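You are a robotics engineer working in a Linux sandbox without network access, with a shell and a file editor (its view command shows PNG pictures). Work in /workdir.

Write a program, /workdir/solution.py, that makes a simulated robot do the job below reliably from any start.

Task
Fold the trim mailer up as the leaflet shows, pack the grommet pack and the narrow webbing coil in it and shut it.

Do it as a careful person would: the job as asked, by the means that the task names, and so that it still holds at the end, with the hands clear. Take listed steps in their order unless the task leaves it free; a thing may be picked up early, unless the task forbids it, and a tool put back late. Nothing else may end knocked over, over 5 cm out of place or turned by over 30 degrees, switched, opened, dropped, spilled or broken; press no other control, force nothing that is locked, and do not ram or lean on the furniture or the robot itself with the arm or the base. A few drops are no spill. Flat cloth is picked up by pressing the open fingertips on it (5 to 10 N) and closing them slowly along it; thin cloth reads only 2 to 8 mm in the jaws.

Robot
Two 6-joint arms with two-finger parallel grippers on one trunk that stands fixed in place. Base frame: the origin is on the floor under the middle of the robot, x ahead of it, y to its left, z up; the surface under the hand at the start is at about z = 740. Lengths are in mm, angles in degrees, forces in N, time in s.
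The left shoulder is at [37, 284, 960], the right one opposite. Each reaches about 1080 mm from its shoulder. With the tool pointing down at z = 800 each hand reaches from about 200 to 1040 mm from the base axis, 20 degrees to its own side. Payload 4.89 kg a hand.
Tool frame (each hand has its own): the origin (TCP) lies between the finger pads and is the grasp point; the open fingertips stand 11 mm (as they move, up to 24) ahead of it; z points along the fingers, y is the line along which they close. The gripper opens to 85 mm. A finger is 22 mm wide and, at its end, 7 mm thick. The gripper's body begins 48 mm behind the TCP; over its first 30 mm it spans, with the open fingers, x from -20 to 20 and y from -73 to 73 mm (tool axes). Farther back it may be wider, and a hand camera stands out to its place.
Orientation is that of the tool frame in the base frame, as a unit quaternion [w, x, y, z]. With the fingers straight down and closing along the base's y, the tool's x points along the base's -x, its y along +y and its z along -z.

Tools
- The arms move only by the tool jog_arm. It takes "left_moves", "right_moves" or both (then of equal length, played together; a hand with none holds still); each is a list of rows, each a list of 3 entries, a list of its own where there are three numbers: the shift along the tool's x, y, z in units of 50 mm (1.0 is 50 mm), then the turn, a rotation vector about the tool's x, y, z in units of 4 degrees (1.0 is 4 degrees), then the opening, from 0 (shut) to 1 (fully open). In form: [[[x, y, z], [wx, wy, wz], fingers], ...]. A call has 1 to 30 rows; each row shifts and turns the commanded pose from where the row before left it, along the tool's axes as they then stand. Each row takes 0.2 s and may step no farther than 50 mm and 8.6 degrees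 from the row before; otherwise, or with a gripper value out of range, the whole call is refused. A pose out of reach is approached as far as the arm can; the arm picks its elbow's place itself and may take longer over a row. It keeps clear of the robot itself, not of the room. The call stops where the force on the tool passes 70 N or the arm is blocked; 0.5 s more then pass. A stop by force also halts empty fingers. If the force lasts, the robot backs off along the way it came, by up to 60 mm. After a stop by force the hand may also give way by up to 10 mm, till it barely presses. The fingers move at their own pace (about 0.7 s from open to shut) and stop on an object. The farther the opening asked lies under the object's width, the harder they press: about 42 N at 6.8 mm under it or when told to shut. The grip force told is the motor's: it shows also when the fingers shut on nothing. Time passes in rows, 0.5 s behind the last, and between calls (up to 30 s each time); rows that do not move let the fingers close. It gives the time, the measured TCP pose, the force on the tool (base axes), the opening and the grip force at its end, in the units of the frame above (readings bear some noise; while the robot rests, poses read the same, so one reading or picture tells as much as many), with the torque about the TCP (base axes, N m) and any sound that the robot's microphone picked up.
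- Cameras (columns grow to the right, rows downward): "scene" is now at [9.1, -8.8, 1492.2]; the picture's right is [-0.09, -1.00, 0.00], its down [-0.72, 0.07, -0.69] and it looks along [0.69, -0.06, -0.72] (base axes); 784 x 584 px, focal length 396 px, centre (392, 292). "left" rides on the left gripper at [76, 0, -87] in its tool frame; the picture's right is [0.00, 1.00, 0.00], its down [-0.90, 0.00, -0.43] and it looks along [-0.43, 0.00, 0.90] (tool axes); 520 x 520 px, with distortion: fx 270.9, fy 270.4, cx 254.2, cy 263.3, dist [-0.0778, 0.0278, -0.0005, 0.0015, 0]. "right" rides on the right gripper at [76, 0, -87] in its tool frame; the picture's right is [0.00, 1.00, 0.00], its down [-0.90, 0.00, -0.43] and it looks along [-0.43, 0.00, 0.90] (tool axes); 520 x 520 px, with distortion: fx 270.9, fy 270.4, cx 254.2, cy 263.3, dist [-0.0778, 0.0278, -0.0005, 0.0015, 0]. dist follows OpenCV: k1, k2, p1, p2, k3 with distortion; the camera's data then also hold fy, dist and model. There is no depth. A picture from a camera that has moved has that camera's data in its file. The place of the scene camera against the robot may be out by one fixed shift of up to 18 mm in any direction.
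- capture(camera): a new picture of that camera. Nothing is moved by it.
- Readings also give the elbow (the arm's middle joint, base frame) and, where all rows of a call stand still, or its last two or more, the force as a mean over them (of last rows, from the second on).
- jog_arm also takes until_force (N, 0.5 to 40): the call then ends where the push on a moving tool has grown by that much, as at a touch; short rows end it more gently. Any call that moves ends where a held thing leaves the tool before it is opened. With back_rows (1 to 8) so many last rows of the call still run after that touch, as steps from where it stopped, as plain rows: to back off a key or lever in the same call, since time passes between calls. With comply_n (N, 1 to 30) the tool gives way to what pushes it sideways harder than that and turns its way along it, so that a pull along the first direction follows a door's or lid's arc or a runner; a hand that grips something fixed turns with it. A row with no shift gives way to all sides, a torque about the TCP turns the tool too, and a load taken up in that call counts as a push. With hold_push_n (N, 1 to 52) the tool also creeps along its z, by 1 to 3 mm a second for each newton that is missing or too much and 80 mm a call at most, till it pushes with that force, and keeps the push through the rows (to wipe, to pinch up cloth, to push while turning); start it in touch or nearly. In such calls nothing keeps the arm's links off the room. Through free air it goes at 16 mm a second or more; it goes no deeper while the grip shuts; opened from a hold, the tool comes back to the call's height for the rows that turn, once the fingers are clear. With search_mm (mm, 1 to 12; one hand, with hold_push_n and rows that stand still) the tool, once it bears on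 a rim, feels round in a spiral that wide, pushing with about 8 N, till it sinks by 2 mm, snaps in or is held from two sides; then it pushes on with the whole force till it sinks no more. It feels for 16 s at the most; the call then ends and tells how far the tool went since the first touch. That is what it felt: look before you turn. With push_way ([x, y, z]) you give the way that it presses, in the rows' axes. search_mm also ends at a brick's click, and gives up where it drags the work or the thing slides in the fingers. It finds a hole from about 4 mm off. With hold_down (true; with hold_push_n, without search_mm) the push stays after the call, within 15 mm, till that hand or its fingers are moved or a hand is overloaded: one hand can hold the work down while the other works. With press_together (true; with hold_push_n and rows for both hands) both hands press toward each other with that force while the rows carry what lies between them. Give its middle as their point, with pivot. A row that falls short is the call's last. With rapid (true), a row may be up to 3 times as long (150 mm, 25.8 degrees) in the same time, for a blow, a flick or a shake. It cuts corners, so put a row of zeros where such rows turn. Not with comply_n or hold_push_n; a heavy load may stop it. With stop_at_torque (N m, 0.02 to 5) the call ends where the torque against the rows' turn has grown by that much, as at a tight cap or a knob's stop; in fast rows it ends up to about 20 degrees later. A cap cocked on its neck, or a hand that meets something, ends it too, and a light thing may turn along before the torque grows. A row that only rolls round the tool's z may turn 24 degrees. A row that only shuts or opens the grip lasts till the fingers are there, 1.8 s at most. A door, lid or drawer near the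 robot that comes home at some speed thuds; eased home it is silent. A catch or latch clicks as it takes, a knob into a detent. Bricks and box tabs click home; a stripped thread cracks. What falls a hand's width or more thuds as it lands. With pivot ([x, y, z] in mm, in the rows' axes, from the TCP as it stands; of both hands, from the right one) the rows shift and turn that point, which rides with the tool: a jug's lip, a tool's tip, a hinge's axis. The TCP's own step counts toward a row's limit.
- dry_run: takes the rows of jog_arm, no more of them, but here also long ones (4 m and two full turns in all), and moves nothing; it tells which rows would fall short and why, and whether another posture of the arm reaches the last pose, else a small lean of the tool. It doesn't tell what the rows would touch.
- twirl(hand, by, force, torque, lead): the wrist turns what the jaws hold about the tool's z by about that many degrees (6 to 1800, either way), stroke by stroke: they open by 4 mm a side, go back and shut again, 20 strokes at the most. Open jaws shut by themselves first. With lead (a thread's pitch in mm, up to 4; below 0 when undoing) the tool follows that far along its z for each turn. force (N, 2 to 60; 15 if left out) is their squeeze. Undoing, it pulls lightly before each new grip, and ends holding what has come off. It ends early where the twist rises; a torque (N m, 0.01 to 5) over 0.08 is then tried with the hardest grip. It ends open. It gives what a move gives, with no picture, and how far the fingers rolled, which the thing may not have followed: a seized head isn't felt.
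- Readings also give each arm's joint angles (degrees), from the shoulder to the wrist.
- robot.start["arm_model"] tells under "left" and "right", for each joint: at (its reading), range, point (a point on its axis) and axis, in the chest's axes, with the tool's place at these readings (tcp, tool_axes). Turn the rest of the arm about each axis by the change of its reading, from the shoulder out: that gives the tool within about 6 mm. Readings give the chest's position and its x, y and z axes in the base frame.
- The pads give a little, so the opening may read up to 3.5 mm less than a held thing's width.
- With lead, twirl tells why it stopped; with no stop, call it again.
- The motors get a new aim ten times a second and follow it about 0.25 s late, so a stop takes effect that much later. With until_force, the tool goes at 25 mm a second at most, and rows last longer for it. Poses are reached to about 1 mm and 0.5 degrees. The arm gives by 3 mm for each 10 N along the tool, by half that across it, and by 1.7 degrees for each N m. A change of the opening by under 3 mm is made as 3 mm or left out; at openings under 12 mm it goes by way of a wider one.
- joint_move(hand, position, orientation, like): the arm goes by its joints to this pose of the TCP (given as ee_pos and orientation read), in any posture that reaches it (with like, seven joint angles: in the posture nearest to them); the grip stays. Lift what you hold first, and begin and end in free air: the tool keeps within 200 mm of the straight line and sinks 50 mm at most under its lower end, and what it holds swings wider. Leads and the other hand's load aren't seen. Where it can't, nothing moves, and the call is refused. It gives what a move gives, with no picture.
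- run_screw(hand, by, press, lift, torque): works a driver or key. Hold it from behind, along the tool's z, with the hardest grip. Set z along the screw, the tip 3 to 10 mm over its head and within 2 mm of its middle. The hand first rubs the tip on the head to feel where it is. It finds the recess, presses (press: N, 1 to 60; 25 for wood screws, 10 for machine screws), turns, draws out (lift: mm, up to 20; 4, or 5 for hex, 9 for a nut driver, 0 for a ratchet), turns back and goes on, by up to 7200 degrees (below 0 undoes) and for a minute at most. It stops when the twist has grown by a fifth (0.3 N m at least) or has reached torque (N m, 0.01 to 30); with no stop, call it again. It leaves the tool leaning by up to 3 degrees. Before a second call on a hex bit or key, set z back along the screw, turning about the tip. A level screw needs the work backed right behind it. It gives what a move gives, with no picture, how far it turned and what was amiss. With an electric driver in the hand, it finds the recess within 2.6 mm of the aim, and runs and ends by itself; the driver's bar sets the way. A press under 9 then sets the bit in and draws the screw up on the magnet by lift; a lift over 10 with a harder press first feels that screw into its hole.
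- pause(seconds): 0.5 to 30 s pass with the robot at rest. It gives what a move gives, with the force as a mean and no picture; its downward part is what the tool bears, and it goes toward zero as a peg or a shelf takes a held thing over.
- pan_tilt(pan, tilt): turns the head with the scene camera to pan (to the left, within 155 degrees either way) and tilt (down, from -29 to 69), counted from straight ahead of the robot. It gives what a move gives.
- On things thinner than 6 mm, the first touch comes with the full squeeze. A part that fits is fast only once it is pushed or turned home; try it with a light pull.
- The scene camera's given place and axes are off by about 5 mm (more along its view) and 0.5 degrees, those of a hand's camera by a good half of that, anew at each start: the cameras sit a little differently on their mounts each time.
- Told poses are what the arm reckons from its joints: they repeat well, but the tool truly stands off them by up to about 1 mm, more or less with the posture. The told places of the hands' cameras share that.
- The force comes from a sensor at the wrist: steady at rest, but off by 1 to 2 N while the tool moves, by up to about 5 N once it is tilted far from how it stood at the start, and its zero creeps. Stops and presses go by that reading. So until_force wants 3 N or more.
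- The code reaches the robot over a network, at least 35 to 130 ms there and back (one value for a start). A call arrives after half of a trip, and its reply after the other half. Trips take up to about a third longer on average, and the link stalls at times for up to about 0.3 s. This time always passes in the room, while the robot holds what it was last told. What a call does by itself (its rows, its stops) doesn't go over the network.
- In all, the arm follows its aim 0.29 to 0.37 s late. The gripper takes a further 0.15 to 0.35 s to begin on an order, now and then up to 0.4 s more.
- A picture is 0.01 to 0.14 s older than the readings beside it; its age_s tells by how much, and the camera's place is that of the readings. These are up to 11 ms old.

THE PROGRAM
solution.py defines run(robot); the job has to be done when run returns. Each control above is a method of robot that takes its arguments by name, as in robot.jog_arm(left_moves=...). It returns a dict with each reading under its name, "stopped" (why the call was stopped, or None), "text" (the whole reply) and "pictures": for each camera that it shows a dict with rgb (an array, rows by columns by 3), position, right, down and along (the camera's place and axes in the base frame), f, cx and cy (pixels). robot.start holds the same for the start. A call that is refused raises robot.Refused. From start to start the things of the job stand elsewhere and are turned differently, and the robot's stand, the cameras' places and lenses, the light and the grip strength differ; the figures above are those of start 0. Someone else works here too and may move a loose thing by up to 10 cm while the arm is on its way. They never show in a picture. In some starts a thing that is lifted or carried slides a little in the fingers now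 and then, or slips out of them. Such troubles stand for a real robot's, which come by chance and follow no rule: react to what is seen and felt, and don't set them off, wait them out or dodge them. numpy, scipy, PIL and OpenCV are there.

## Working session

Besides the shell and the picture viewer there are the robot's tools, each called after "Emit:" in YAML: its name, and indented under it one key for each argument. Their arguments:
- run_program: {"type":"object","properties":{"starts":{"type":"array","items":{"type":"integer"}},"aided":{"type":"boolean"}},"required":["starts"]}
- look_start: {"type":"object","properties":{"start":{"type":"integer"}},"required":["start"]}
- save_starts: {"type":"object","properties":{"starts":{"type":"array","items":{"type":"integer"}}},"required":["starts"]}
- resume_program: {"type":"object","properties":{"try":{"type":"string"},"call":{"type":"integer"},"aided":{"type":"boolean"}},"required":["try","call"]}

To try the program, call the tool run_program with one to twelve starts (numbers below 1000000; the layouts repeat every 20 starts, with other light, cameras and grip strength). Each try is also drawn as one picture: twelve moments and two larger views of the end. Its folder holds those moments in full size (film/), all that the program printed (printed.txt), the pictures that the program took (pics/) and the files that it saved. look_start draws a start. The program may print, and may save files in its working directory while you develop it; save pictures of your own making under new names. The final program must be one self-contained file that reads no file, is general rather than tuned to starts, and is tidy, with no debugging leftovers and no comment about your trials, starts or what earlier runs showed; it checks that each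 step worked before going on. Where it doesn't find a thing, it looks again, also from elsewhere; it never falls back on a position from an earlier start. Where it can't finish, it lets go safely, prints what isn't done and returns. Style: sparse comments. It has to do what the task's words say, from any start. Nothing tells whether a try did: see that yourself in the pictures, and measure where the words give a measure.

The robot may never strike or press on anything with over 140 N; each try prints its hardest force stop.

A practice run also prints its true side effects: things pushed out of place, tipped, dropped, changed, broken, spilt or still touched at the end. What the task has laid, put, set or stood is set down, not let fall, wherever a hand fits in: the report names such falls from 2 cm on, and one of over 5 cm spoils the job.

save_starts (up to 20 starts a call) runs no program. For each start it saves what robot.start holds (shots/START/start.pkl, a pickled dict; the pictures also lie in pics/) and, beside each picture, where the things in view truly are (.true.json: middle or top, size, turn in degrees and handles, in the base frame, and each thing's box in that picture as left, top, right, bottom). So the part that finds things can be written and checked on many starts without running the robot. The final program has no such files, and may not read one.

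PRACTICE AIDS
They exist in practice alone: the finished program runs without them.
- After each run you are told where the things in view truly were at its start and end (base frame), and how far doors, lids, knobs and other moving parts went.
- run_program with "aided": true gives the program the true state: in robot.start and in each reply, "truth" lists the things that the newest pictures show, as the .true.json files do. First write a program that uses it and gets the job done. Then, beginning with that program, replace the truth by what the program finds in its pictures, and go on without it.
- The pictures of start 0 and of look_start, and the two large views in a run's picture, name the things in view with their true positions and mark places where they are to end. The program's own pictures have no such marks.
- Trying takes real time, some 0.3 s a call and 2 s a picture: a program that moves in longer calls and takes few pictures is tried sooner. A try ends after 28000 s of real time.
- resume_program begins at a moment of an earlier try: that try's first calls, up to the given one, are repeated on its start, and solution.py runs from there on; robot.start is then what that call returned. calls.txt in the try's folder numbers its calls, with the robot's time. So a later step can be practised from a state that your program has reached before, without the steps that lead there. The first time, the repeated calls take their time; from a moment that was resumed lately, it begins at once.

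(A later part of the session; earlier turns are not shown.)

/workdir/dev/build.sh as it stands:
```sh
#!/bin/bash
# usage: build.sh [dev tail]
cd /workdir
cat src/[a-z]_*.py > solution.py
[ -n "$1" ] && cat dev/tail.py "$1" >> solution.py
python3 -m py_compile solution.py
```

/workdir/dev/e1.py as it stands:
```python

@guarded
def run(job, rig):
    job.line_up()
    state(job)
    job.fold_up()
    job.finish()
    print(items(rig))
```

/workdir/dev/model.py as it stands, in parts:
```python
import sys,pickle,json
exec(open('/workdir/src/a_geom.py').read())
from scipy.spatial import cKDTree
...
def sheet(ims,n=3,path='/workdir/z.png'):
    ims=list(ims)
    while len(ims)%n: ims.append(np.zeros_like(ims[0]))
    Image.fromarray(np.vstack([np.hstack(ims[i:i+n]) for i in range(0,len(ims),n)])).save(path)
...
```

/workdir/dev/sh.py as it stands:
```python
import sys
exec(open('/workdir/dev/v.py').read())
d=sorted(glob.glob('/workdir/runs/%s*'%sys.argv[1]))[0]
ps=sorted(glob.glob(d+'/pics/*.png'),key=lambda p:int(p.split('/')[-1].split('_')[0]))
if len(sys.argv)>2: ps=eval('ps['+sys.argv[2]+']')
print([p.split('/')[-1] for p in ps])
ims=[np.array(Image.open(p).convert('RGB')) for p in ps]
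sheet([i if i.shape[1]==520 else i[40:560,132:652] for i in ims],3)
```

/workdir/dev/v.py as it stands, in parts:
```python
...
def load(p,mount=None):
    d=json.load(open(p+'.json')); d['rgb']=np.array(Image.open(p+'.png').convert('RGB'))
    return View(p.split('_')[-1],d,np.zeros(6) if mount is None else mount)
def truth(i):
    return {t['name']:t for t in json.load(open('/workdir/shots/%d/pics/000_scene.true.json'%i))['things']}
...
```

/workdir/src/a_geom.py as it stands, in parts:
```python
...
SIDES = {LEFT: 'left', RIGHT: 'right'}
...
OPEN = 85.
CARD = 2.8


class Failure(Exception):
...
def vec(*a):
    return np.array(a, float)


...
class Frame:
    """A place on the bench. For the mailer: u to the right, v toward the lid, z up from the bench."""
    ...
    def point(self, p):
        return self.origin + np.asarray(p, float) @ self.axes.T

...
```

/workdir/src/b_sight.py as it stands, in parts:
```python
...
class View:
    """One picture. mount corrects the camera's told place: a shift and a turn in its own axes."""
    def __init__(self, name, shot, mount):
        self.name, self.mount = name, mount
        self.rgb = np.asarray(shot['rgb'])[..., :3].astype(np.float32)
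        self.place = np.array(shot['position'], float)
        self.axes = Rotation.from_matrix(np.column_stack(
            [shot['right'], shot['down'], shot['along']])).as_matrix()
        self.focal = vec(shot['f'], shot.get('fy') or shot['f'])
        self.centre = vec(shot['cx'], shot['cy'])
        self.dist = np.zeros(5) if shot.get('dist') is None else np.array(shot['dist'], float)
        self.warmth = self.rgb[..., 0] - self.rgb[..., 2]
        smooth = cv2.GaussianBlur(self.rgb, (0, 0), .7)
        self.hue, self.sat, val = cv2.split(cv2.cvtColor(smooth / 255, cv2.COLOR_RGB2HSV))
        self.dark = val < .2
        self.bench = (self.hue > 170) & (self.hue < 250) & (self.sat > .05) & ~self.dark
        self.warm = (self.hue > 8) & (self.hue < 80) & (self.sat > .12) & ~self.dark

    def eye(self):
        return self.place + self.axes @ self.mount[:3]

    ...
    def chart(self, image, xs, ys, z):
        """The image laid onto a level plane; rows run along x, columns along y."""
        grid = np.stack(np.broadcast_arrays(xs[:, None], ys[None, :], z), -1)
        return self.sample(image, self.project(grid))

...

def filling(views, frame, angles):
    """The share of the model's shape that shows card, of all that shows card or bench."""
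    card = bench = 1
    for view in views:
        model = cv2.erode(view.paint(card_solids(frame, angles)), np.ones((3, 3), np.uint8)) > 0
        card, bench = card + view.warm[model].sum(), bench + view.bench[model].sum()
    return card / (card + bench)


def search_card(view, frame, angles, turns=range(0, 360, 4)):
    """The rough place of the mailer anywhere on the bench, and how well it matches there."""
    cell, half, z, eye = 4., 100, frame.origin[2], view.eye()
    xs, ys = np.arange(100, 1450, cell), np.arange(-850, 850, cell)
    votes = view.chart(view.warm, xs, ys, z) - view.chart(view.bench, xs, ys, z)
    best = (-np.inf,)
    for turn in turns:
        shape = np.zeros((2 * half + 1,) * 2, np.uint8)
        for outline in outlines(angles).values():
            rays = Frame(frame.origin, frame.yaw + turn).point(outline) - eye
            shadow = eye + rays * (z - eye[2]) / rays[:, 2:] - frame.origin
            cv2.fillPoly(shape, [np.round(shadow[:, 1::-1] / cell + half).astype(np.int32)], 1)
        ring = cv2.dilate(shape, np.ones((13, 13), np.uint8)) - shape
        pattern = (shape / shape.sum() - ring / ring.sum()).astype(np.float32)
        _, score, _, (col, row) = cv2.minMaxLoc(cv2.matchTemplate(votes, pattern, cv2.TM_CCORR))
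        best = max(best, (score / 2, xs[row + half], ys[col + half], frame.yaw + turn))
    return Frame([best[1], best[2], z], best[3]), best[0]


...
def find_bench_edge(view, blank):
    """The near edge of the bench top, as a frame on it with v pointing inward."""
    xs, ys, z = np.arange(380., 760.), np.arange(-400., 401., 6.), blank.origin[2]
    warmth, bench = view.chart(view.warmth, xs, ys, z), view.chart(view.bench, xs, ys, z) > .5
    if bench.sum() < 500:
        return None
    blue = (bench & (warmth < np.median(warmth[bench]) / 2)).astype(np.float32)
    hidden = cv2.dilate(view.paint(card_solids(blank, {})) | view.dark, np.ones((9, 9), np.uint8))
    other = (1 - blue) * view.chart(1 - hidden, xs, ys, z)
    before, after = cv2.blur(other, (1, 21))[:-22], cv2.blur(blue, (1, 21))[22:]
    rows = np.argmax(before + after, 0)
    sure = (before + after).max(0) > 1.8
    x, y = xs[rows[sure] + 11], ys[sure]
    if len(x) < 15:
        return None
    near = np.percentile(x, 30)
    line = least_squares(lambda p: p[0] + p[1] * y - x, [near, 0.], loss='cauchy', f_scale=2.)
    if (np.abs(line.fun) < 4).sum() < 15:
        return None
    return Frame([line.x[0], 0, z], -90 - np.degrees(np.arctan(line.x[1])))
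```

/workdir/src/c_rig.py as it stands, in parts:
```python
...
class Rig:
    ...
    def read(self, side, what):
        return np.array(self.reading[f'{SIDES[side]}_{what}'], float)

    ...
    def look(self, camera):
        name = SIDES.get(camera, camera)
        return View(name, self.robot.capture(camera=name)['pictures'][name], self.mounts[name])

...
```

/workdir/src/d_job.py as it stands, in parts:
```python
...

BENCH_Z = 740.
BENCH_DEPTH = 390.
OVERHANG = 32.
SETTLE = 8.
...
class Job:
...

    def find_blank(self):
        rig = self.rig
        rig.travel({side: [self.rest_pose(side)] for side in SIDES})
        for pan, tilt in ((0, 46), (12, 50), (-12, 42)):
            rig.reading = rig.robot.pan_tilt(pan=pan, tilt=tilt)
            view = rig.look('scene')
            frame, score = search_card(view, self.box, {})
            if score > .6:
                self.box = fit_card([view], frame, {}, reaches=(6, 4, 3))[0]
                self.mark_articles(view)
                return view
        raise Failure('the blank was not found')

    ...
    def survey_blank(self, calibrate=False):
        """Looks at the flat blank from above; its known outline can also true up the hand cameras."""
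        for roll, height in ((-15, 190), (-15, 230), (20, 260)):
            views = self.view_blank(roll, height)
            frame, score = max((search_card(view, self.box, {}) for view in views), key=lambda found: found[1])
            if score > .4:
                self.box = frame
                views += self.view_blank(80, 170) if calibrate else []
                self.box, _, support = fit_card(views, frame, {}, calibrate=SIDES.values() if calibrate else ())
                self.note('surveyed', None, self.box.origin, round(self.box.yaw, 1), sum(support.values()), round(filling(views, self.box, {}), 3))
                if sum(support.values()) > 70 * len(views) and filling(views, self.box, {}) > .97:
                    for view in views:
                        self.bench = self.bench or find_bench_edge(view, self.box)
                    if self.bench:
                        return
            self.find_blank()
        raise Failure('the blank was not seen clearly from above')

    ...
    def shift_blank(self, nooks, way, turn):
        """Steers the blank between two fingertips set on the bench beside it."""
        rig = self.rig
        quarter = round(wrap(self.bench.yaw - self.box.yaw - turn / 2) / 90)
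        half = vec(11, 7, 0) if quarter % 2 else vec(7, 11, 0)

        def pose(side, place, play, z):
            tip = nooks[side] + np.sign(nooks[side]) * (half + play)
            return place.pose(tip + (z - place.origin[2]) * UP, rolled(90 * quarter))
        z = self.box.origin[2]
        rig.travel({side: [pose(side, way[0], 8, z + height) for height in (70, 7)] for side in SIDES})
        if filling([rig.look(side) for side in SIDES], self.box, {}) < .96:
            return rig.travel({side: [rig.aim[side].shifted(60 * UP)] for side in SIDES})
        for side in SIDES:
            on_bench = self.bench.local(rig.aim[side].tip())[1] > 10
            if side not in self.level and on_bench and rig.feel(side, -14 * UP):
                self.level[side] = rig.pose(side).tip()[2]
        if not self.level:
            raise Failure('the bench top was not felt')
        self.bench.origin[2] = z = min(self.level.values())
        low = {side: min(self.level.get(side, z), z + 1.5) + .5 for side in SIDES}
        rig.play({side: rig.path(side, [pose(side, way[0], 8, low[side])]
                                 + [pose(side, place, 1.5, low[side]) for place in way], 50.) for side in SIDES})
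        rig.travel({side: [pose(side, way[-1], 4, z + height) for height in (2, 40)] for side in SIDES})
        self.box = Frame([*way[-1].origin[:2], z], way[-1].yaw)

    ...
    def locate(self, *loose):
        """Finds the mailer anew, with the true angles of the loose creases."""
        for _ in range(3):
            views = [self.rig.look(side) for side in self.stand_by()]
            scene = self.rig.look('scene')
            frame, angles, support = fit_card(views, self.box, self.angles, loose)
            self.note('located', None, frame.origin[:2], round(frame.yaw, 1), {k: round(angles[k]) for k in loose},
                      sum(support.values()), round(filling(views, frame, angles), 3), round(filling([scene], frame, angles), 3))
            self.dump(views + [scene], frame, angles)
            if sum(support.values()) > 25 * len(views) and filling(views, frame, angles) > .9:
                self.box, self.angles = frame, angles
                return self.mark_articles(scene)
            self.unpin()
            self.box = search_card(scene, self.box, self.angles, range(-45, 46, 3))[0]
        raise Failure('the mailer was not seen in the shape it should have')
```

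Emit:
run_program:
  starts: [29]
  aided: true

```text
start 29: the program ran to its end; ended at 157 s after 110 calls; force stops 0; side effects: none; picture: runs/041_start29/film.png
truly, at the start (base frame, mm): trim mailer middle [756.0, 97.0, 741.0], turned 140.0 degrees; grommet pack middle [970.0, -309.0, 748.0], turned -40.0 degrees; trim mailer inside top [753.0, 94.0, 743.0], turned 140.0 degrees; narrow webbing coil middle [902.0, 260.0, 748.0], turned -57.0 degrees; trim mailer right front ear middle [723.0, 236.0, 741.0], turned to -0.0 degrees (shut 90.0, open 0.0); trim mailer right inner wall middle [614.0, 218.0, 741.0], turned to 0.0 degrees (shut 90.0, open 0.0); trim mailer right wall top middle [638.0, 198.0, 741.0], turned to 0.0 degrees (shut 90.0, open 0.0); trim mailer right outer wall middle [663.0, 177.0, 741.0], turned to -0.0 degrees (shut 90.0, open 0.0); trim mailer front wall middle [811.0, 162.0, 741.0], turned to 0.0 degrees (shut 90.0, open 0.0); trim mailer right back ear middle [614.0, 108.0, 741.0], turned to 0.0 degrees (shut 90.0, open 0.0); trim mailer left lid wing middle [724.0, -99.0, 741.0], turned to 0.0 degrees (shut 90.0, open 0.0); trim mailer tuck flap middle [594.0, -93.0, 741.0], turned to -0.0 degrees (shut 90.0, open 0.0); trim mailer back wall middle [700.0, 32.0, 741.0], turned to -0.0 degrees (shut 90.0, open 0.0); trim mailer lid middle [646.0, -32.0, 741.0], turned to -0.0 degrees (shut 90.0, open 0.0); trim mailer left back ear middle [789.0, -41.0, 741.0], turned to 0.0 degrees (shut 90.0, open 0.0); trim mailer right lid wing middle [567.0, 35.0, 741.0], turned to 0.0 degrees (shut 90.0, open 0.0)
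truly, at the end (base frame, mm): trim mailer middle [689.0, 2.0, 742.0], turned -177.0 degrees; grommet pack middle [970.0, -309.0, 748.0], turned -40.0 degrees; trim mailer inside top [689.0, -2.0, 743.0], turned -177.0 degrees; narrow webbing coil middle [902.0, 260.0, 748.0], turned -57.0 degrees; trim mailer lid middle [699.0, -167.0, 742.0], turned to 0.0 degrees (shut 90.0, open 0.0); trim mailer front wall middle [684.0, 87.0, 742.0], turned to 0.0 degrees (shut 90.0, open 0.0); trim mailer tuck flap middle [704.0, -247.0, 742.0], turned to 0.0 degrees (shut 90.0, open 0.0); trim mailer back wall middle [694.0, -84.0, 742.0], turned to -0.0 degrees (shut 90.0, open 0.0); trim mailer right lid wing middle [596.0, -174.0, 742.0], turned to 0.0 degrees (shut 90.0, open 0.0); trim mailer left lid wing middle [802.0, -162.0, 742.0], turned to 0.1 degrees (shut 90.0, open 0.0); trim mailer left front ear middle [799.0, 93.0, 742.0], turned to 0.0 degrees (shut 90.0, open 0.0); trim mailer right front ear middle [569.0, 79.0, 742.0], turned to 0.9 degrees (shut 90.0, open 0.0); trim mailer right back ear middle [579.0, -89.0, 742.0], turned to 0.0 degrees (shut 90.0, open 0.0); trim mailer left back ear middle [809.0, -75.0, 742.0], turned to 0.1 degrees (shut 90.0, open 0.0); trim mailer left outer wall middle [811.0, 9.0, 742.0], turned to -0.0 degrees (shut 90.0, open 0.0); trim mailer right outer wall middle [567.0, -5.0, 742.0], turned to -0.0 degrees (shut 90.0, open 0.0)
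truly, parts that move: trim mailer right front ear turns from 90 (shut) to 0 (open) degrees: -0 at the start, -0 to 0.9 on the way, 0.9 at the end; trim mailer right inner wall turns from 90 (shut) to 0 (open) degrees: 0 at the start, 0 to 0 on the way, 0 at the end; trim mailer right wall top turns from 90 (shut) to 0 (open) degrees: 0 at the start, 0 to 0.1 on the way, 0.1 at the end; trim mailer right outer wall turns from 90 (shut) to 0 (open) degrees: -0 at the start, -0 to -0 on the way, -0 at the end; trim mailer front wall turns from 90 (shut) to 0 (open) degrees: 0 at the start, 0 to 0 on the way, 0 at the end; trim mailer right back ear turns from 90 (shut) to 0 (open) degrees: 0 at the start, 0 to 0 on the way, 0 at the end; trim mailer left lid wing turns from 90 (shut) to 0 (open) degrees: 0 at the start, 0 to 0.1 on the way, 0.1 at the end; trim mailer tuck flap turns from 90 (shut) to 0 (open) degrees: -0 at the start, -0 to -0 on the way, 0 at the end
 12.1 surveyed [756.4  98.  740. ] 140.0 784 0.994 |  | 756,97 y140 | L(0,0,0) R(0,0,0)   
STATE job.box = Frame([756.4, 98.0, 740.0], 140.02); job.bench = Frame([555.3, 0.0, 740.0], -89.29); job.level = {} ; job.rig.mounts.update({'left': vec(*[-0.15, -0.9, 7.78, -0.03, 0.23, -0.5]), 'right': vec(*[0.69, -1.03, 1.04, -0.19, 0.21, -0.42])})
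 28.4 surveyed [689.9   2.5 739.6] -176.3 385 1.0 |  | 689,2 y-177 | L(0,0,0) R(0,0,0)   
 38.2 surveyed [689.9   2.5 739.6] -176.3 383 1.0 |  | 689,2 y-177 | L(0,0,0) R(0,0,0)   
 48.0 surveyed [690.    2.5 739.6] -176.3 388 1.0 |  | 689,2 y-177 | L(0,0,0) R(0,0,0)   
 57.7 surveyed [690.    2.4 739.6] -176.3 380 1.0 |  | 689,2 y-177 | L(0,0,0) R(0,0,0)   
 67.6 surveyed [689.9   2.5 739.6] -176.3 380 1.0 |  | 689,2 y-177 | L(0,0,0) R(0,0,0)   
 77.3 surveyed [689.9   2.3 739.6] -176.3 376 1.0 |  | 689,2 y-177 | L(0,0,0) R(0,0,0)   
 87.3 surveyed [689.8   2.5 739.6] -176.3 386 1.0 |  | 689,2 y-177 | L(0,0,0) R(0,0,0)   
 97.2 surveyed [689.9   2.3 739.6] -176.3 380 1.0 |  | 689,2 y-177 | L(0,0,0) R(0,0,0)   
107.2 surveyed [689.8   2.4 739.6] -176.3 382 1.0 |  | 689,2 y-177 | L(0,0,0) R(0,0,0)   
117.0 surveyed [689.7   2.3 739.6] -176.3 382 1.0 |  | 689,2 y-177 | L(0,0,0) R(0,0,0)   
126.8 surveyed [689.8   2.4 739.6] -176.3 382 1.0 |  | 689,2 y-177 | L(0,0,0) R(0,0,0)   
136.6 surveyed [690.    2.5 739.6] -176.3 379 1.0 |  | 689,2 y-177 | L(0,0,0) R(0,0,0)   
146.5 surveyed [690.    2.3 739.6] -176.3 388 1.0 |  | 689,2 y-177 | L(0,0,0) R(0,0,0)   
156.3 surveyed [689.9   2.3 739.6] -176.3 383 1.0 |  | 689,2 y-177 | L(0,0,0) R(0,0,0)   
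FAILURE the blank could not be lined up
156.3 fail |  | 689,2 y-177 | L(0,0,0) R(0,0,0)
```

```bash
cd /workdir; sed -n 12,32p runs/041_start29/calls.txt | cut -c1-200; ls runs/041_start29/pics/*.png | sed -n 8,22p | xargs -n1 basename | tr '\n' ' '; python3 dev/sh.py 041 12:18
```

```text
12 17.4 s capture
13 19.3 s jog_arm
14 21.2 s jog_arm
15 24.4 s jog_arm
16 26.4 s jog_arm
17 28.4 s jog_arm
18 28.5 s capture
19 28.6 s capture
20 33.4 s jog_arm
21 33.5 s capture
22 33.7 s capture
23 34.8 s jog_arm
24 38.2 s jog_arm
25 38.3 s capture
26 38.5 s capture
27 43.2 s jog_arm
28 43.3 s capture
29 43.5 s capture
30 44.6 s jog_arm
31 48.0 s jog_arm
32 48.1 s capture
010_right.png 013_left.png 014_right.png 021_left.png 022_right.png 025_left.png 026_right.png 029_left.png 030_right.png 033_left.png 034_right.png 038_left.png 039_right.png 042_left.png 043_right.png ['025_left.png', '026_right.png', '029_left.png', '030_right.png', '033_left.png', '034_right.png']
```

View /workdir/z.png

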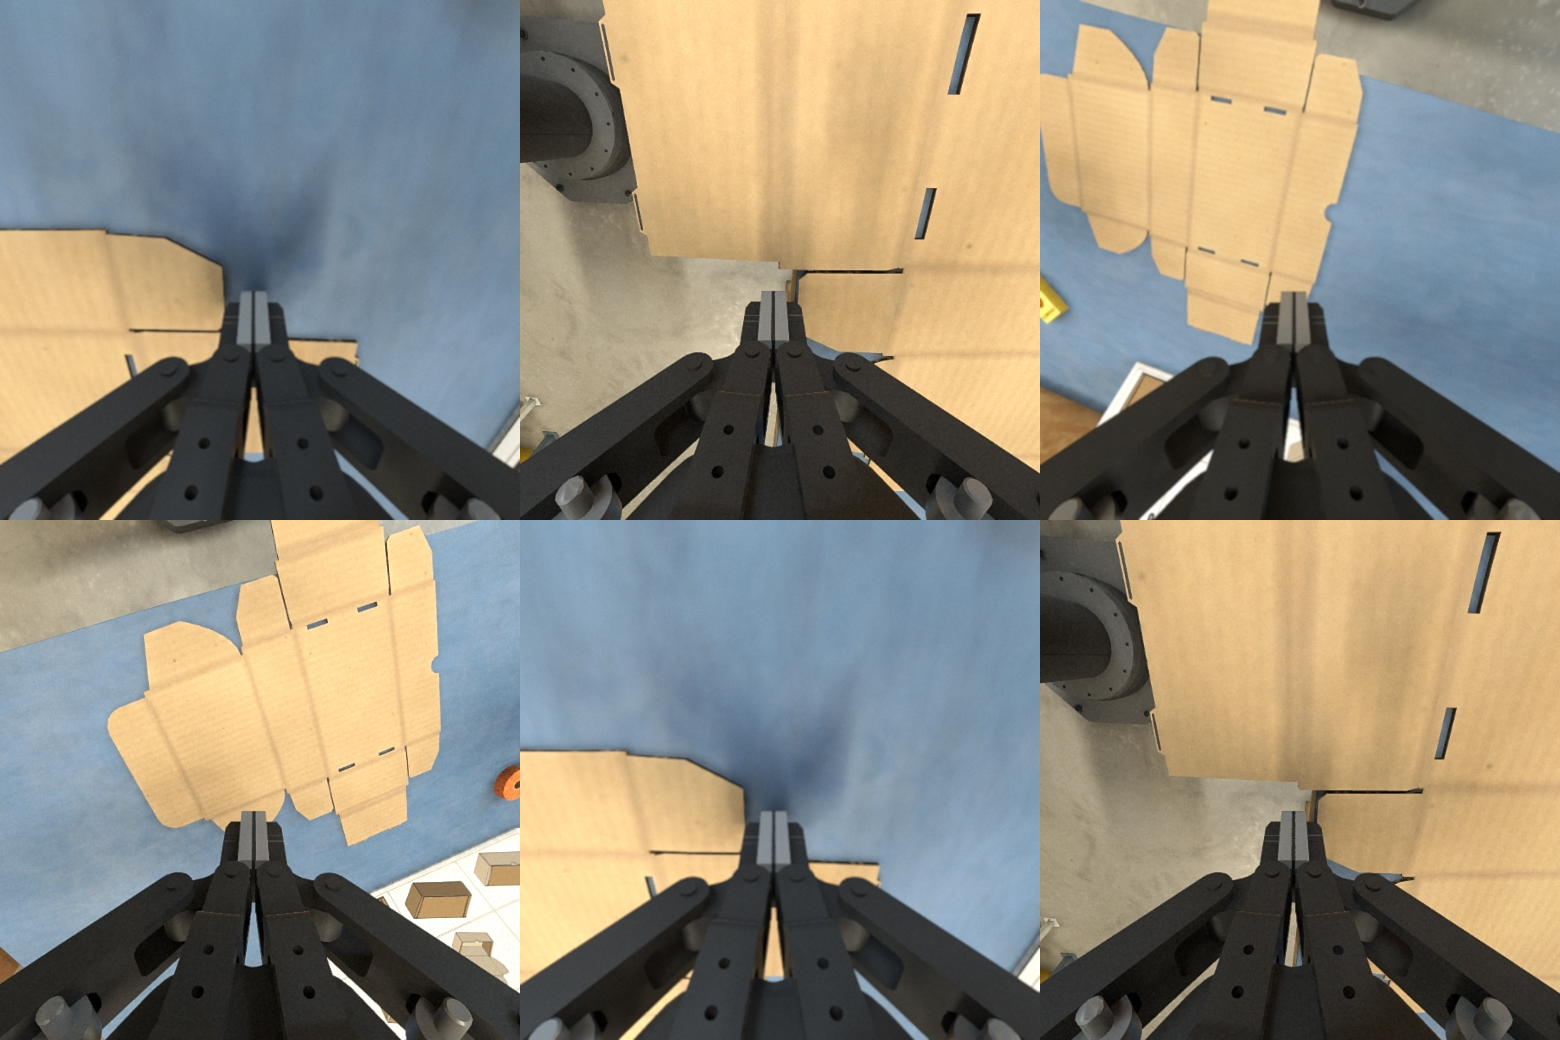

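```bash
cd /workdir; python3 - <<'E'
s=open('src/b_sight.py').read()
a=s.index("def filling"); b=s.index("def search_card")
s=s[:a]+'''def shadow(points, eye, z):
    """Where points appear on the level plane z, seen from the eye."""
    rays = points - eye
    return (eye + rays * (z - eye[2]) / np.minimum(rays[:, 2:], -15))[:, :2]


def misfit(views, frame, angles, bench):
    """The bench area, in cm2 a view, that belies the model: bare within its silhouette, or card just outside it."""
    cell, z, total = 2., frame.origin[2], 0.
    xs, ys = bench.origin[0] + np.arange(10, BENCH_DEPTH, cell), np.arange(-400, 400, cell)
    for view in views:
        shape = np.zeros((len(xs), len(ys)), np.uint8)
        for face in (face for solid in card_solids(frame, angles) for face in solid):
            corners = (shadow(face, view.eye(), z) - (xs[0], ys[0])) / cell
            cv2.fillPoly(shape, [np.int32(corners[:, ::-1] * 8)], 1, shift=3)
        band = cv2.dilate(shape, np.ones((25, 25))) > cv2.dilate(shape, np.ones((5, 5)))
        total += view.chart(view.blue, xs, ys, z)[cv2.erode(shape, np.ones((5, 5))) > 0].sum()
        total += view.chart(view.warm, xs, ys, z)[band].sum()
    return total * cell ** 2 / 100 / len(views)


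'''+s[b:]
s=s.replace('''            rays = Frame(frame.origin, frame.yaw + turn).point(outline) - eye
            shadow = eye + rays * (z - eye[2]) / rays[:, 2:] - frame.origin
            cv2.fillPoly(shape, [np.round(shadow[:, 1::-1] / cell + half).astype(np.int32)], 1)
''','''            corners = shadow(Frame(frame.origin, frame.yaw + turn).point(outline), eye, z) - frame.origin[:2]
            cv2.fillPoly(shape, [np.round(corners[:, ::-1] / cell + half).astype(np.int32)], 1)
''')
s=s.replace('''        self.warm = (self.hue''','''        self.blue = self.bench & (self.warmth < np.percentile(np.r_[self.warmth[self.bench], -1], 30) * .45)
        self.warm = (self.hue''')
s=s.replace('''    warmth, bench = view.chart(view.warmth, xs, ys, z), view.chart(view.bench, xs, ys, z) > .5
    if bench.sum() < 500:
        return None
    blue = (bench & (warmth < np.median(warmth[bench]) / 2)).astype(np.float32)
''','''    blue = view.chart(view.blue, xs, ys, z)
''')
open('src/b_sight.py','w').write(s)
s=open('src/a_geom.py').read()
s=s.replace("CARD = 2.8\n","CARD = 2.8\nBENCH_Z, BENCH_DEPTH = 740., 390.\n")
open('src/a_geom.py','w').write(s)
s=open('src/d_job.py').read()
s=s.replace("BENCH_Z = 740.\nBENCH_DEPTH = 390.\n","")
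a=s.index("                self.note('surveyed'"); b=s.index("            self.find_blank()\n        raise")
s=s[:a]+'''                for view in views:
                    self.bench = self.bench or find_bench_edge(view, self.box)
                self.note('surveyed', None, self.box.origin, round(self.box.yaw, 1), sum(support.values()), round(self.misfit(views), 1))
                if self.bench and sum(support.values()) > 70 * len(views) and self.misfit(views) < 15:
                    return
'''+s[b:]
s=s.replace('''    def find_blank(self):''','''    def misfit(self, views):
        return misfit(views, self.box, self.angles, self.bench)

    def find_blank(self):''')
s=s.replace("if filling([rig.look(side) for side in SIDES], self.box, {}) < .96:","if self.misfit([rig.look(side) for side in SIDES]) > 8:")
s=s.replace("round(filling(views, frame, angles), 3), round(filling([scene], frame, angles), 3))","[round(misfit([v], frame, angles, self.bench), 1) for v in views + [scene]])")
s=s.replace("filling(views, frame, angles) > .9","misfit(views, frame, angles, self.bench) < 40")
open('src/d_job.py','w').write(s)
E
grep -n filling src/*.py; cat > dev/t15.py <<'E'
exec(open('/workdir/dev/v.py').read())
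B=Frame([555.3,0,740],-89.3); F=Frame([689.9,2.5,739.6],-176.3)
M={'left': vec(*[-0.15, -0.9, 7.78, -0.03, 0.23, -0.5]), 'right': vec(*[0.69, -1.03, 1.04, -0.19, 0.21, -0.42])}
ims=[]
for p in ('025_left','026_right','029_left','030_right'):
    v=load('/workdir/runs/041_start29/pics/'+p,M[p[4:]])
    t=time.time()
    print(p,[round(misfit([v],Frame(F.origin+d,F.yaw),{},B),1) for d in (vec(0,0,0),vec(5,0,0),vec(10,0,0),vec(0,10,0),vec(30,0,0),vec(0,-30,0))],(time.time()-t)/6)
    m=np.zeros(v.rgb.shape,np.uint8); m[v.warm]=(120,90,50); m[v.bench]=(0,200,200); m[v.blue]=(0,0,200); ims.append(m)
for f in sorted(glob.glob('/workdir/runs/034*/loc*.pkl')):
    d=pickle.load(open(f,'rb'))
    vs=[]
    for n,mount,rgb,place,axes,focal,centre,dist in d['views']:
        vs.append(View(n,dict(rgb=rgb,position=place,right=axes[:,0],down=axes[:,1],along=axes[:,2],f=focal[0],fy=focal[1],cx=centre[0],cy=centre[1],dist=dist),mount))
    print(f[-10:],[round(misfit([v],Frame(*d['frame']),d['expect'],B),1) for v in vs])
print([round(misfit(vs[:2],Frame(*d['frame']),{**d['expect'],'lid':a},B),1) for a in (90,87,84,80,70,50)])
E
python3 dev/t15.py
cat > dev/t18.py <<'E'
exec(open('/workdir/dev/v.py').read())
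R=[]
for i in range(0,100,2):
    m=truth(i)['trim mailer']; F=Frame([*m['centre'][:2],740],m['yaw'])
    for cam in ('left','right'):
        b=find_bench_edge(load('/workdir/shots/%d/pics/000_%s'%(i,cam)),F)
        R.append((b.origin[0],b.yaw) if b else (np.nan,np.nan))
R=np.array(R); print(np.isnan(R[:,0]).sum(),np.nanpercentile(R,[0,5,50,95,100],axis=0))
E
python3 dev/t18.py
```

```text
025_left [np.float32(0.0), np.float32(0.1), np.float32(1.4), np.float32(7.5), np.float32(12.5), np.float32(29.2)] 0.012124021848042807
026_right [np.float32(12.3), np.float32(14.7), np.float32(17.9), np.float32(17.8), np.float32(38.6), np.float32(15.4)] 0.008175969123840332
029_left [np.float32(15.4), np.float32(15.7), np.float32(28.2), np.float32(47.6), np.float32(124.7), np.float32(143.1)] 0.008696794509887695
030_right [np.float32(0.7), np.float32(1.3), np.float32(15.2), np.float32(30.9), np.float32(109.5), np.float32(165.9)] 0.008630156517028809
loc336.pkl [np.float32(0.5), np.float32(0.1), np.float32(3.4)]
loc359.pkl [np.float32(0.0), np.float32(0.3), np.float32(5.5)]
loc383.pkl [np.float32(0.1), np.float32(0.4), np.float32(6.4)]
loc408.pkl [np.float32(0.1), np.float32(0.5), np.float32(5.2)]
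loc432.pkl [np.float32(0.3), np.float32(0.8), np.float32(2.4)]
loc482.pkl [np.float32(0.0), np.float32(0.2), np.float32(4.5)]
[np.float32(0.1), np.float32(0.1), np.float32(1.3), np.float32(4.8), np.float32(13.9), np.float32(27.2)]
4 [[542.04 -90.93]
 [546.   -90.37]
 [549.94 -89.99]
 [554.41 -89.59]
 [557.78 -89.41]]
```

```bash
cd /workdir; cat >> dev/t15.py <<'E'
sheet(ims,4)
v=load('/workdir/runs/041_start29/pics/029_left'); print(v.rgb[300,250],v.rgb[330,262],v.rgb[450,200],v.rgb[200,450],v.rgb[400,150])
v=load('/workdir/runs/041_start29/pics/026_right'); print(v.rgb[300,250],v.rgb[330,262],v.rgb[450,200],v.rgb[400,150], v.rgb[440,455])
E
python3 dev/t15.py | tail -2
```

```text
[132. 122. 110.] [125. 118. 108.] [50. 48. 45.] [130. 156. 178.] [50. 47. 39.]
[134. 132. 128.] [134. 132. 127.] [48. 46. 42.] [53. 52. 48.] [58. 52. 48.]
```

View /workdir/z.png

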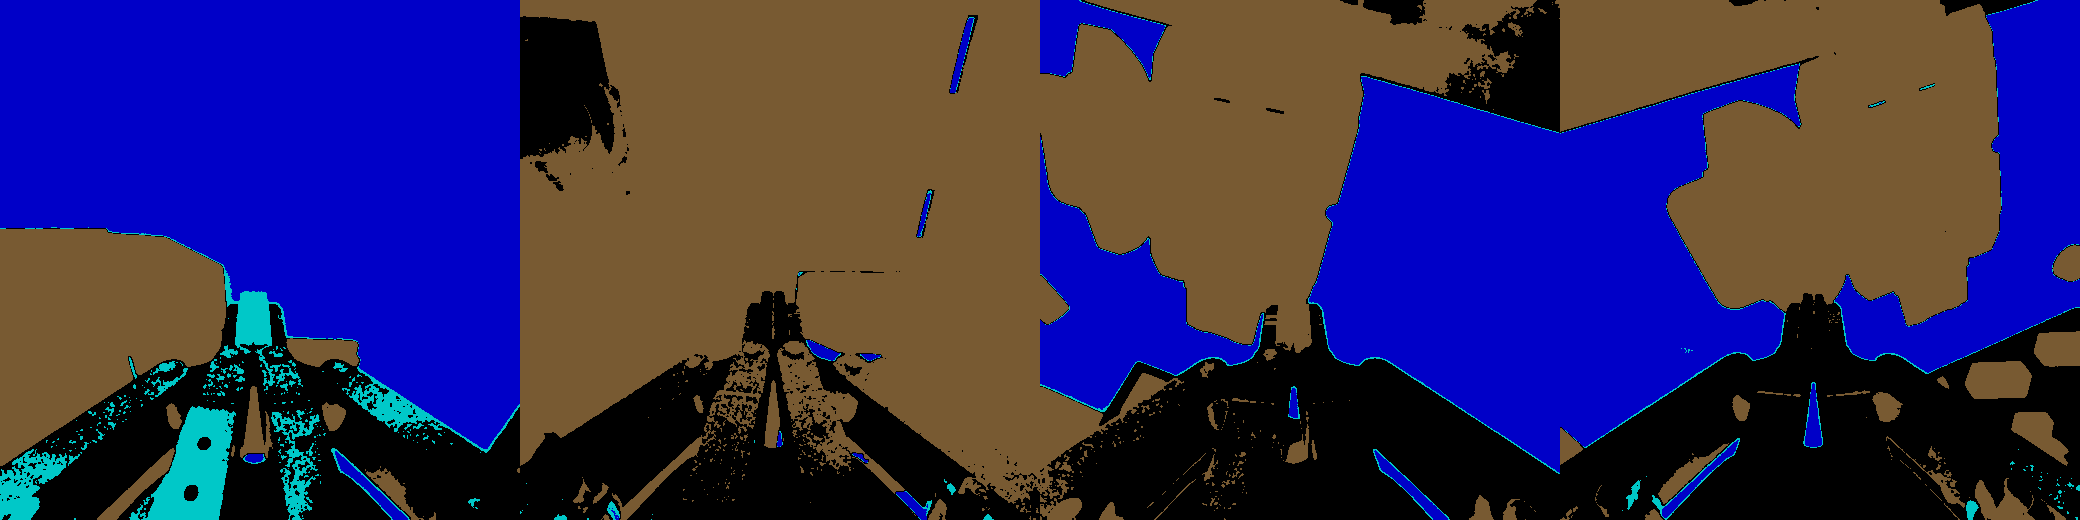

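```bash
cd /workdir; python3 - <<'E'
s=open('src/b_sight.py').read()
s=s.replace("(self.sat > .12) & ~self.dark","(self.sat > .15) & (smooth[..., 0] - smooth[..., 2] > 25)")
s=s.replace("return total * cell ** 2 / 100 / len(views)","return float(total) * cell ** 2 / 100 / len(views)")
open('src/b_sight.py','w').write(s)
E
python3 dev/t15.py | head -12; python3 dev/t14.py; dev/build.sh dev/e1.py
```

```text
025_left [0.0, 0.1, 1.4, 7.1, 12.5, 28.6] 0.01283570130666097
026_right [0.9, 0.9, 1.4, 2.7, 14.8, 6.5] 0.008759260177612305
029_left [0.0, 0.1, 12.2, 29.3, 108.6, 129.1] 0.009346683820088705
030_right [0.1, 0.6, 14.3, 29.2, 108.9, 164.3] 0.008901317914326986
loc336.pkl [0.0, 0.1, 1.6]
loc359.pkl [0.0, 0.3, 3.9]
loc383.pkl [0.1, 0.3, 4.5]
loc408.pkl [0.1, 0.3, 3.9]
loc432.pkl [0.2, 0.5, 1.3]
loc482.pkl [0.0, 0.2, 4.2]
[0.1, 0.1, 1.3, 4.8, 13.9, 27.2]
[132. 122. 110.] [125. 118. 108.] [50. 48. 45.] [130. 156. 178.] [50. 47. 39.]
[0.75 0.79 0.86]
16 ['scene narrow webbing coil off 15 87']
69 ['scene grommet pack off 14 0']
89 ['scene grommet pack off 15 0']
```

Emit:
run_program:
  starts: [29]
  aided: true

```text
start 29: the program ran to its end; ended at 377 s after 220 calls; force stops 0; side effects: none; picture: runs/042_start29/film.png
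truly, at the start (base frame, mm): trim mailer middle [756.0, 97.0, 741.0], turned 140.0 degrees; grommet pack middle [970.0, -309.0, 748.0], turned -40.0 degrees; trim mailer inside top [753.0, 94.0, 743.0], turned 140.0 degrees; narrow webbing coil middle [902.0, 260.0, 748.0], turned -57.0 degrees; trim mailer right front ear middle [723.0, 236.0, 741.0], turned to -0.0 degrees (shut 90.0, open 0.0); trim mailer right inner wall middle [614.0, 218.0, 741.0], turned to 0.0 degrees (shut 90.0, open 0.0); trim mailer right wall top middle [638.0, 198.0, 741.0], turned to 0.0 degrees (shut 90.0, open 0.0); trim mailer right outer wall middle [663.0, 177.0, 741.0], turned to -0.0 degrees (shut 90.0, open 0.0); trim mailer front wall middle [811.0, 162.0, 741.0], turned to 0.0 degrees (shut 90.0, open 0.0); trim mailer right back ear middle [614.0, 108.0, 741.0], turned to 0.0 degrees (shut 90.0, open 0.0); trim mailer left lid wing middle [724.0, -99.0, 741.0], turned to 0.0 degrees (shut 90.0, open 0.0); trim mailer tuck flap middle [594.0, -93.0, 741.0], turned to -0.0 degrees (shut 90.0, open 0.0); trim mailer back wall middle [700.0, 32.0, 741.0], turned to -0.0 degrees (shut 90.0, open 0.0); trim mailer lid middle [646.0, -32.0, 741.0], turned to -0.0 degrees (shut 90.0, open 0.0); trim mailer left back ear middle [789.0, -41.0, 741.0], turned to 0.0 degrees (shut 90.0, open 0.0); trim mailer right lid wing middle [567.0, 35.0, 741.0], turned to 0.0 degrees (shut 90.0, open 0.0)
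truly, at the end (base frame, mm): trim mailer middle [596.0, 3.0, 741.0], turned -88.0 degrees; grommet pack middle [970.0, -309.0, 748.0], turned -40.0 degrees; trim mailer inside top [600.0, 3.0, 743.0], turned -88.0 degrees; narrow webbing coil middle [902.0, 260.0, 748.0], turned -57.0 degrees; trim mailer left wall top middle [591.0, 139.0, 784.0], turned to 49.7 degrees (shut 90.0, open 0.0); trim mailer left lid wing middle [663.0, 108.0, 854.0], turned to 0.0 degrees (shut 90.0, open 0.0); trim mailer right wall top middle [600.0, -127.0, 790.0], turned to 41.9 degrees (shut 90.0, open 0.0); trim mailer right lid wing middle [670.0, -98.0, 855.0], turned to 1.2 degrees (shut 90.0, open 0.0); trim mailer left inner wall middle [592.0, 113.0, 799.0], turned to 64.3 degrees (shut 90.0, open 0.0); trim mailer right inner wall middle [599.0, -101.0, 805.0], turned to 62.4 degrees (shut 90.0, open 0.0); trim mailer left outer wall middle [592.0, 118.0, 761.0], turned to 41.9 degrees (shut 90.0, open 0.0); trim mailer right outer wall middle [600.0, -109.0, 764.0], turned to 51.1 degrees (shut 90.0, open 0.0); trim mailer left front ear middle [558.0, 94.0, 772.0], turned to 84.5 degrees (shut 90.0, open 0.0); trim mailer left back ear middle [628.0, 97.0, 772.0], turned to 82.6 degrees (shut 90.0, open 0.0); trim mailer right front ear middle [564.0, -88.0, 772.0], turned to 89.8 degrees (shut 90.0, open 0.0); trim mailer right back ear middle [634.0, -86.0, 772.0], turned to 89.1 degrees (shut 90.0, open 0.0)
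truly, parts that move: trim mailer right front ear turns from 90 (shut) to 0 (open) degrees: -0 at the start, -11.2 to 157.4 on the way, 89.8 at the end; trim mailer right inner wall turns from 90 (shut) to 0 (open) degrees: 0 at the start, 0 to 111.1 on the way, 62.4 at the end; trim mailer right wall top turns from 90 (shut) to 0 (open) degrees: 0 at the start, 0 to 80.5 on the way, 41.9 at the end; trim mailer right outer wall turns from 90 (shut) to 0 (open) degrees: -0 at the start, -0 to 93.6 on the way, 51.1 at the end; trim mailer front wall turns from 90 (shut) to 0 (open) degrees: 0 at the start, -0.1 to 140.2 on the way, 83.3 at the end; trim mailer right back ear turns from 90 (shut) to 0 (open) degrees: 0 at the start, -13 to 155.8 on the way, 89.1 at the end; trim mailer left lid wing turns from 90 (shut) to 0 (open) degrees: 0 at the start, 0 to 0 on the way, 0 at the end; trim mailer tuck flap turns from 90 (shut) to 0 (open) degrees: -0 at the start, -0 to -0 on the way, -0 at the end
=49 RBe=89 RFe=90 | 594,1 y-89 | L(0,0,0) R(0,0,0)   
324.5 held | B=84 F=83 LBe=86 LFe=87 Li=74 Lo=47 Lt=47 RBe=89 RFe=90 | 594,2 y-89 | L(-3,-6,33) R(0,0,-0) [-2.1 12.7  7.5]  
328.6 side 15 | B=84 F=84 LBe=85 LFe=87 Li=74 Lo=46 RBe=89 RFe=90 Ro=6 | 594,2 y-89 | L(-3,-6,32) R(-5,-11,-7) [136.3 -58.3 -14.2]  
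330.2 side 45 | B=85 F=84 LBe=83 LFe=85 Li=74 Lo=45 RBe=89 RFe=90 Ro=51 | 596,0 y-87 | L(-3,-1,31) R(1,-0,-3) [133.6 -50.8  16.3]  
331.7 side 75 | B=85 F=84 LBe=83 LFe=84 Li=74 Lo=45 RBe=89 RFe=90 Ro=86 | 597,0 y-87 | L(-2,1,33) R(1,1,-1) [117.2 -46.7  35.9]  
333.1 side 92 | B=84 F=84 LBe=83 LFe=84 Li=73 Lo=44 RBe=140 RFe=134 Ro=94 | 596,2 y-88 | L(-7,0,33) R(16,-5,-6) [108.5 -47.4  38.2]  
335.5 side 35 | B=84 F=83 LBe=83 LFe=84 Li=73 Lo=44 RBe=89 RFe=90 Ro=45 | 596,2 y-88 | L(-7,0,33) R(-1,0,0) [137.1 -51.5   7.4]  
343.9 roll 100 | B=83 F=83 LBe=83 LFe=84 Li=72 Lo=44 RBe=106 RFe=107 Ri=11 Ro=92 Rt=80 | 596,2 y-88 | L(-6,0,33) R(10,1,8) [75.4 -3.1 43.1]  
348.2 roll 150 | B=83 F=83 LBe=83 LFe=84 Li=71 Lo=44 RBe=95 RFe=95 Ri=74 Ro=91 Rt=76 | 596,2 y-88 | L(-7,-0,33) R(13,3,-1) [85.1 -3.2 26.8]  
351.7 pinch 1 15.6 | B=83 F=83 LBe=83 LFe=84 Li=70 Lo=43 RBe=92 RFe=92 Ri=102 Ro=91 Rt=70 | 596,3 y-88 | L(-8,1,32) R(27,-1,9) [92.6 -3.3 25.8]  
353.6 pinch 4 9.9 | B=83 F=83 LBe=83 LFe=84 Li=70 Lo=43 RBe=90 RFe=90 Ri=111 Ro=90 Rt=69 | 596,3 y-88 | L(-9,0,33) R(22,3,5) [94.3 -3.4 26.1]  
353.6 pinch 7 9.9 | B=83 F=83 LBe=83 LFe=84 Li=70 Lo=43 RBe=90 RFe=90 Ri=111 Ro=90 Rt=69 | 596,3 y-88 | L(-9,0,33) R(22,3,5) [94.3 -3.4 26.1]  
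353.6 pinch 0 9.9 | B=83 F=83 LBe=83 LFe=84 Li=70 Lo=43 RBe=90 RFe=90 Ri=111 Ro=90 Rt=69 | 596,3 y-88 | L(-9,0,33) R(22,3,5) [94.3 -3.4 26.1]  
365.7 seated 0 | B=84 F=84 LBe=83 LFe=84 Li=70 Lo=43 RBe=99 RFe=99 Ri=79 Ro=57 Rt=40 | 596,3 y-88 | L(-6,1,32) R(-5,-1,28) [82.8 -4.3 61.3]  
373.0 located [601.3  21. ] -89.8 {} 69 [25.4, 109.8, 140.6] | LBe=83 LFe=84 Li=64 Lo=42 Lt=50 RBe=89 RFe=90 Ri=62 Ro=51 Rt=42 | 596,3 y-88 | L(0,0,0) R(0,0,0)   
375.7 located [614.6  -1.1] -90.7 {} 37 [37.1, 31.2, 73.2] | LBe=83 LFe=84 Li=64 Lo=42 Lt=50 RBe=89 RFe=90 Ri=62 Ro=51 Rt=42 | 596,3 y-88 | L(0,0,0) R(0,0,0)   
375.7 located [612.    1.4] -89.1 {} 28 [24.2, 19.1, 62.9] | LBe=83 LFe=84 Li=64 Lo=42 Lt=50 RBe=89 RFe=90 Ri=62 Ro=51 Rt=42 | 596,3 y-88 | L(0,0,0) R(0,0,0)   
FAILURE the mailer was not seen in the shape it should have
375.7 fail | LBe=83 LFe=84 Li=64 Lo=42 Lt=50 RBe=89 RFe=90 Ri=62 Ro=51 Rt=42 | 596,3 y-88 | L(0,0,0) R(0,0,0)
```

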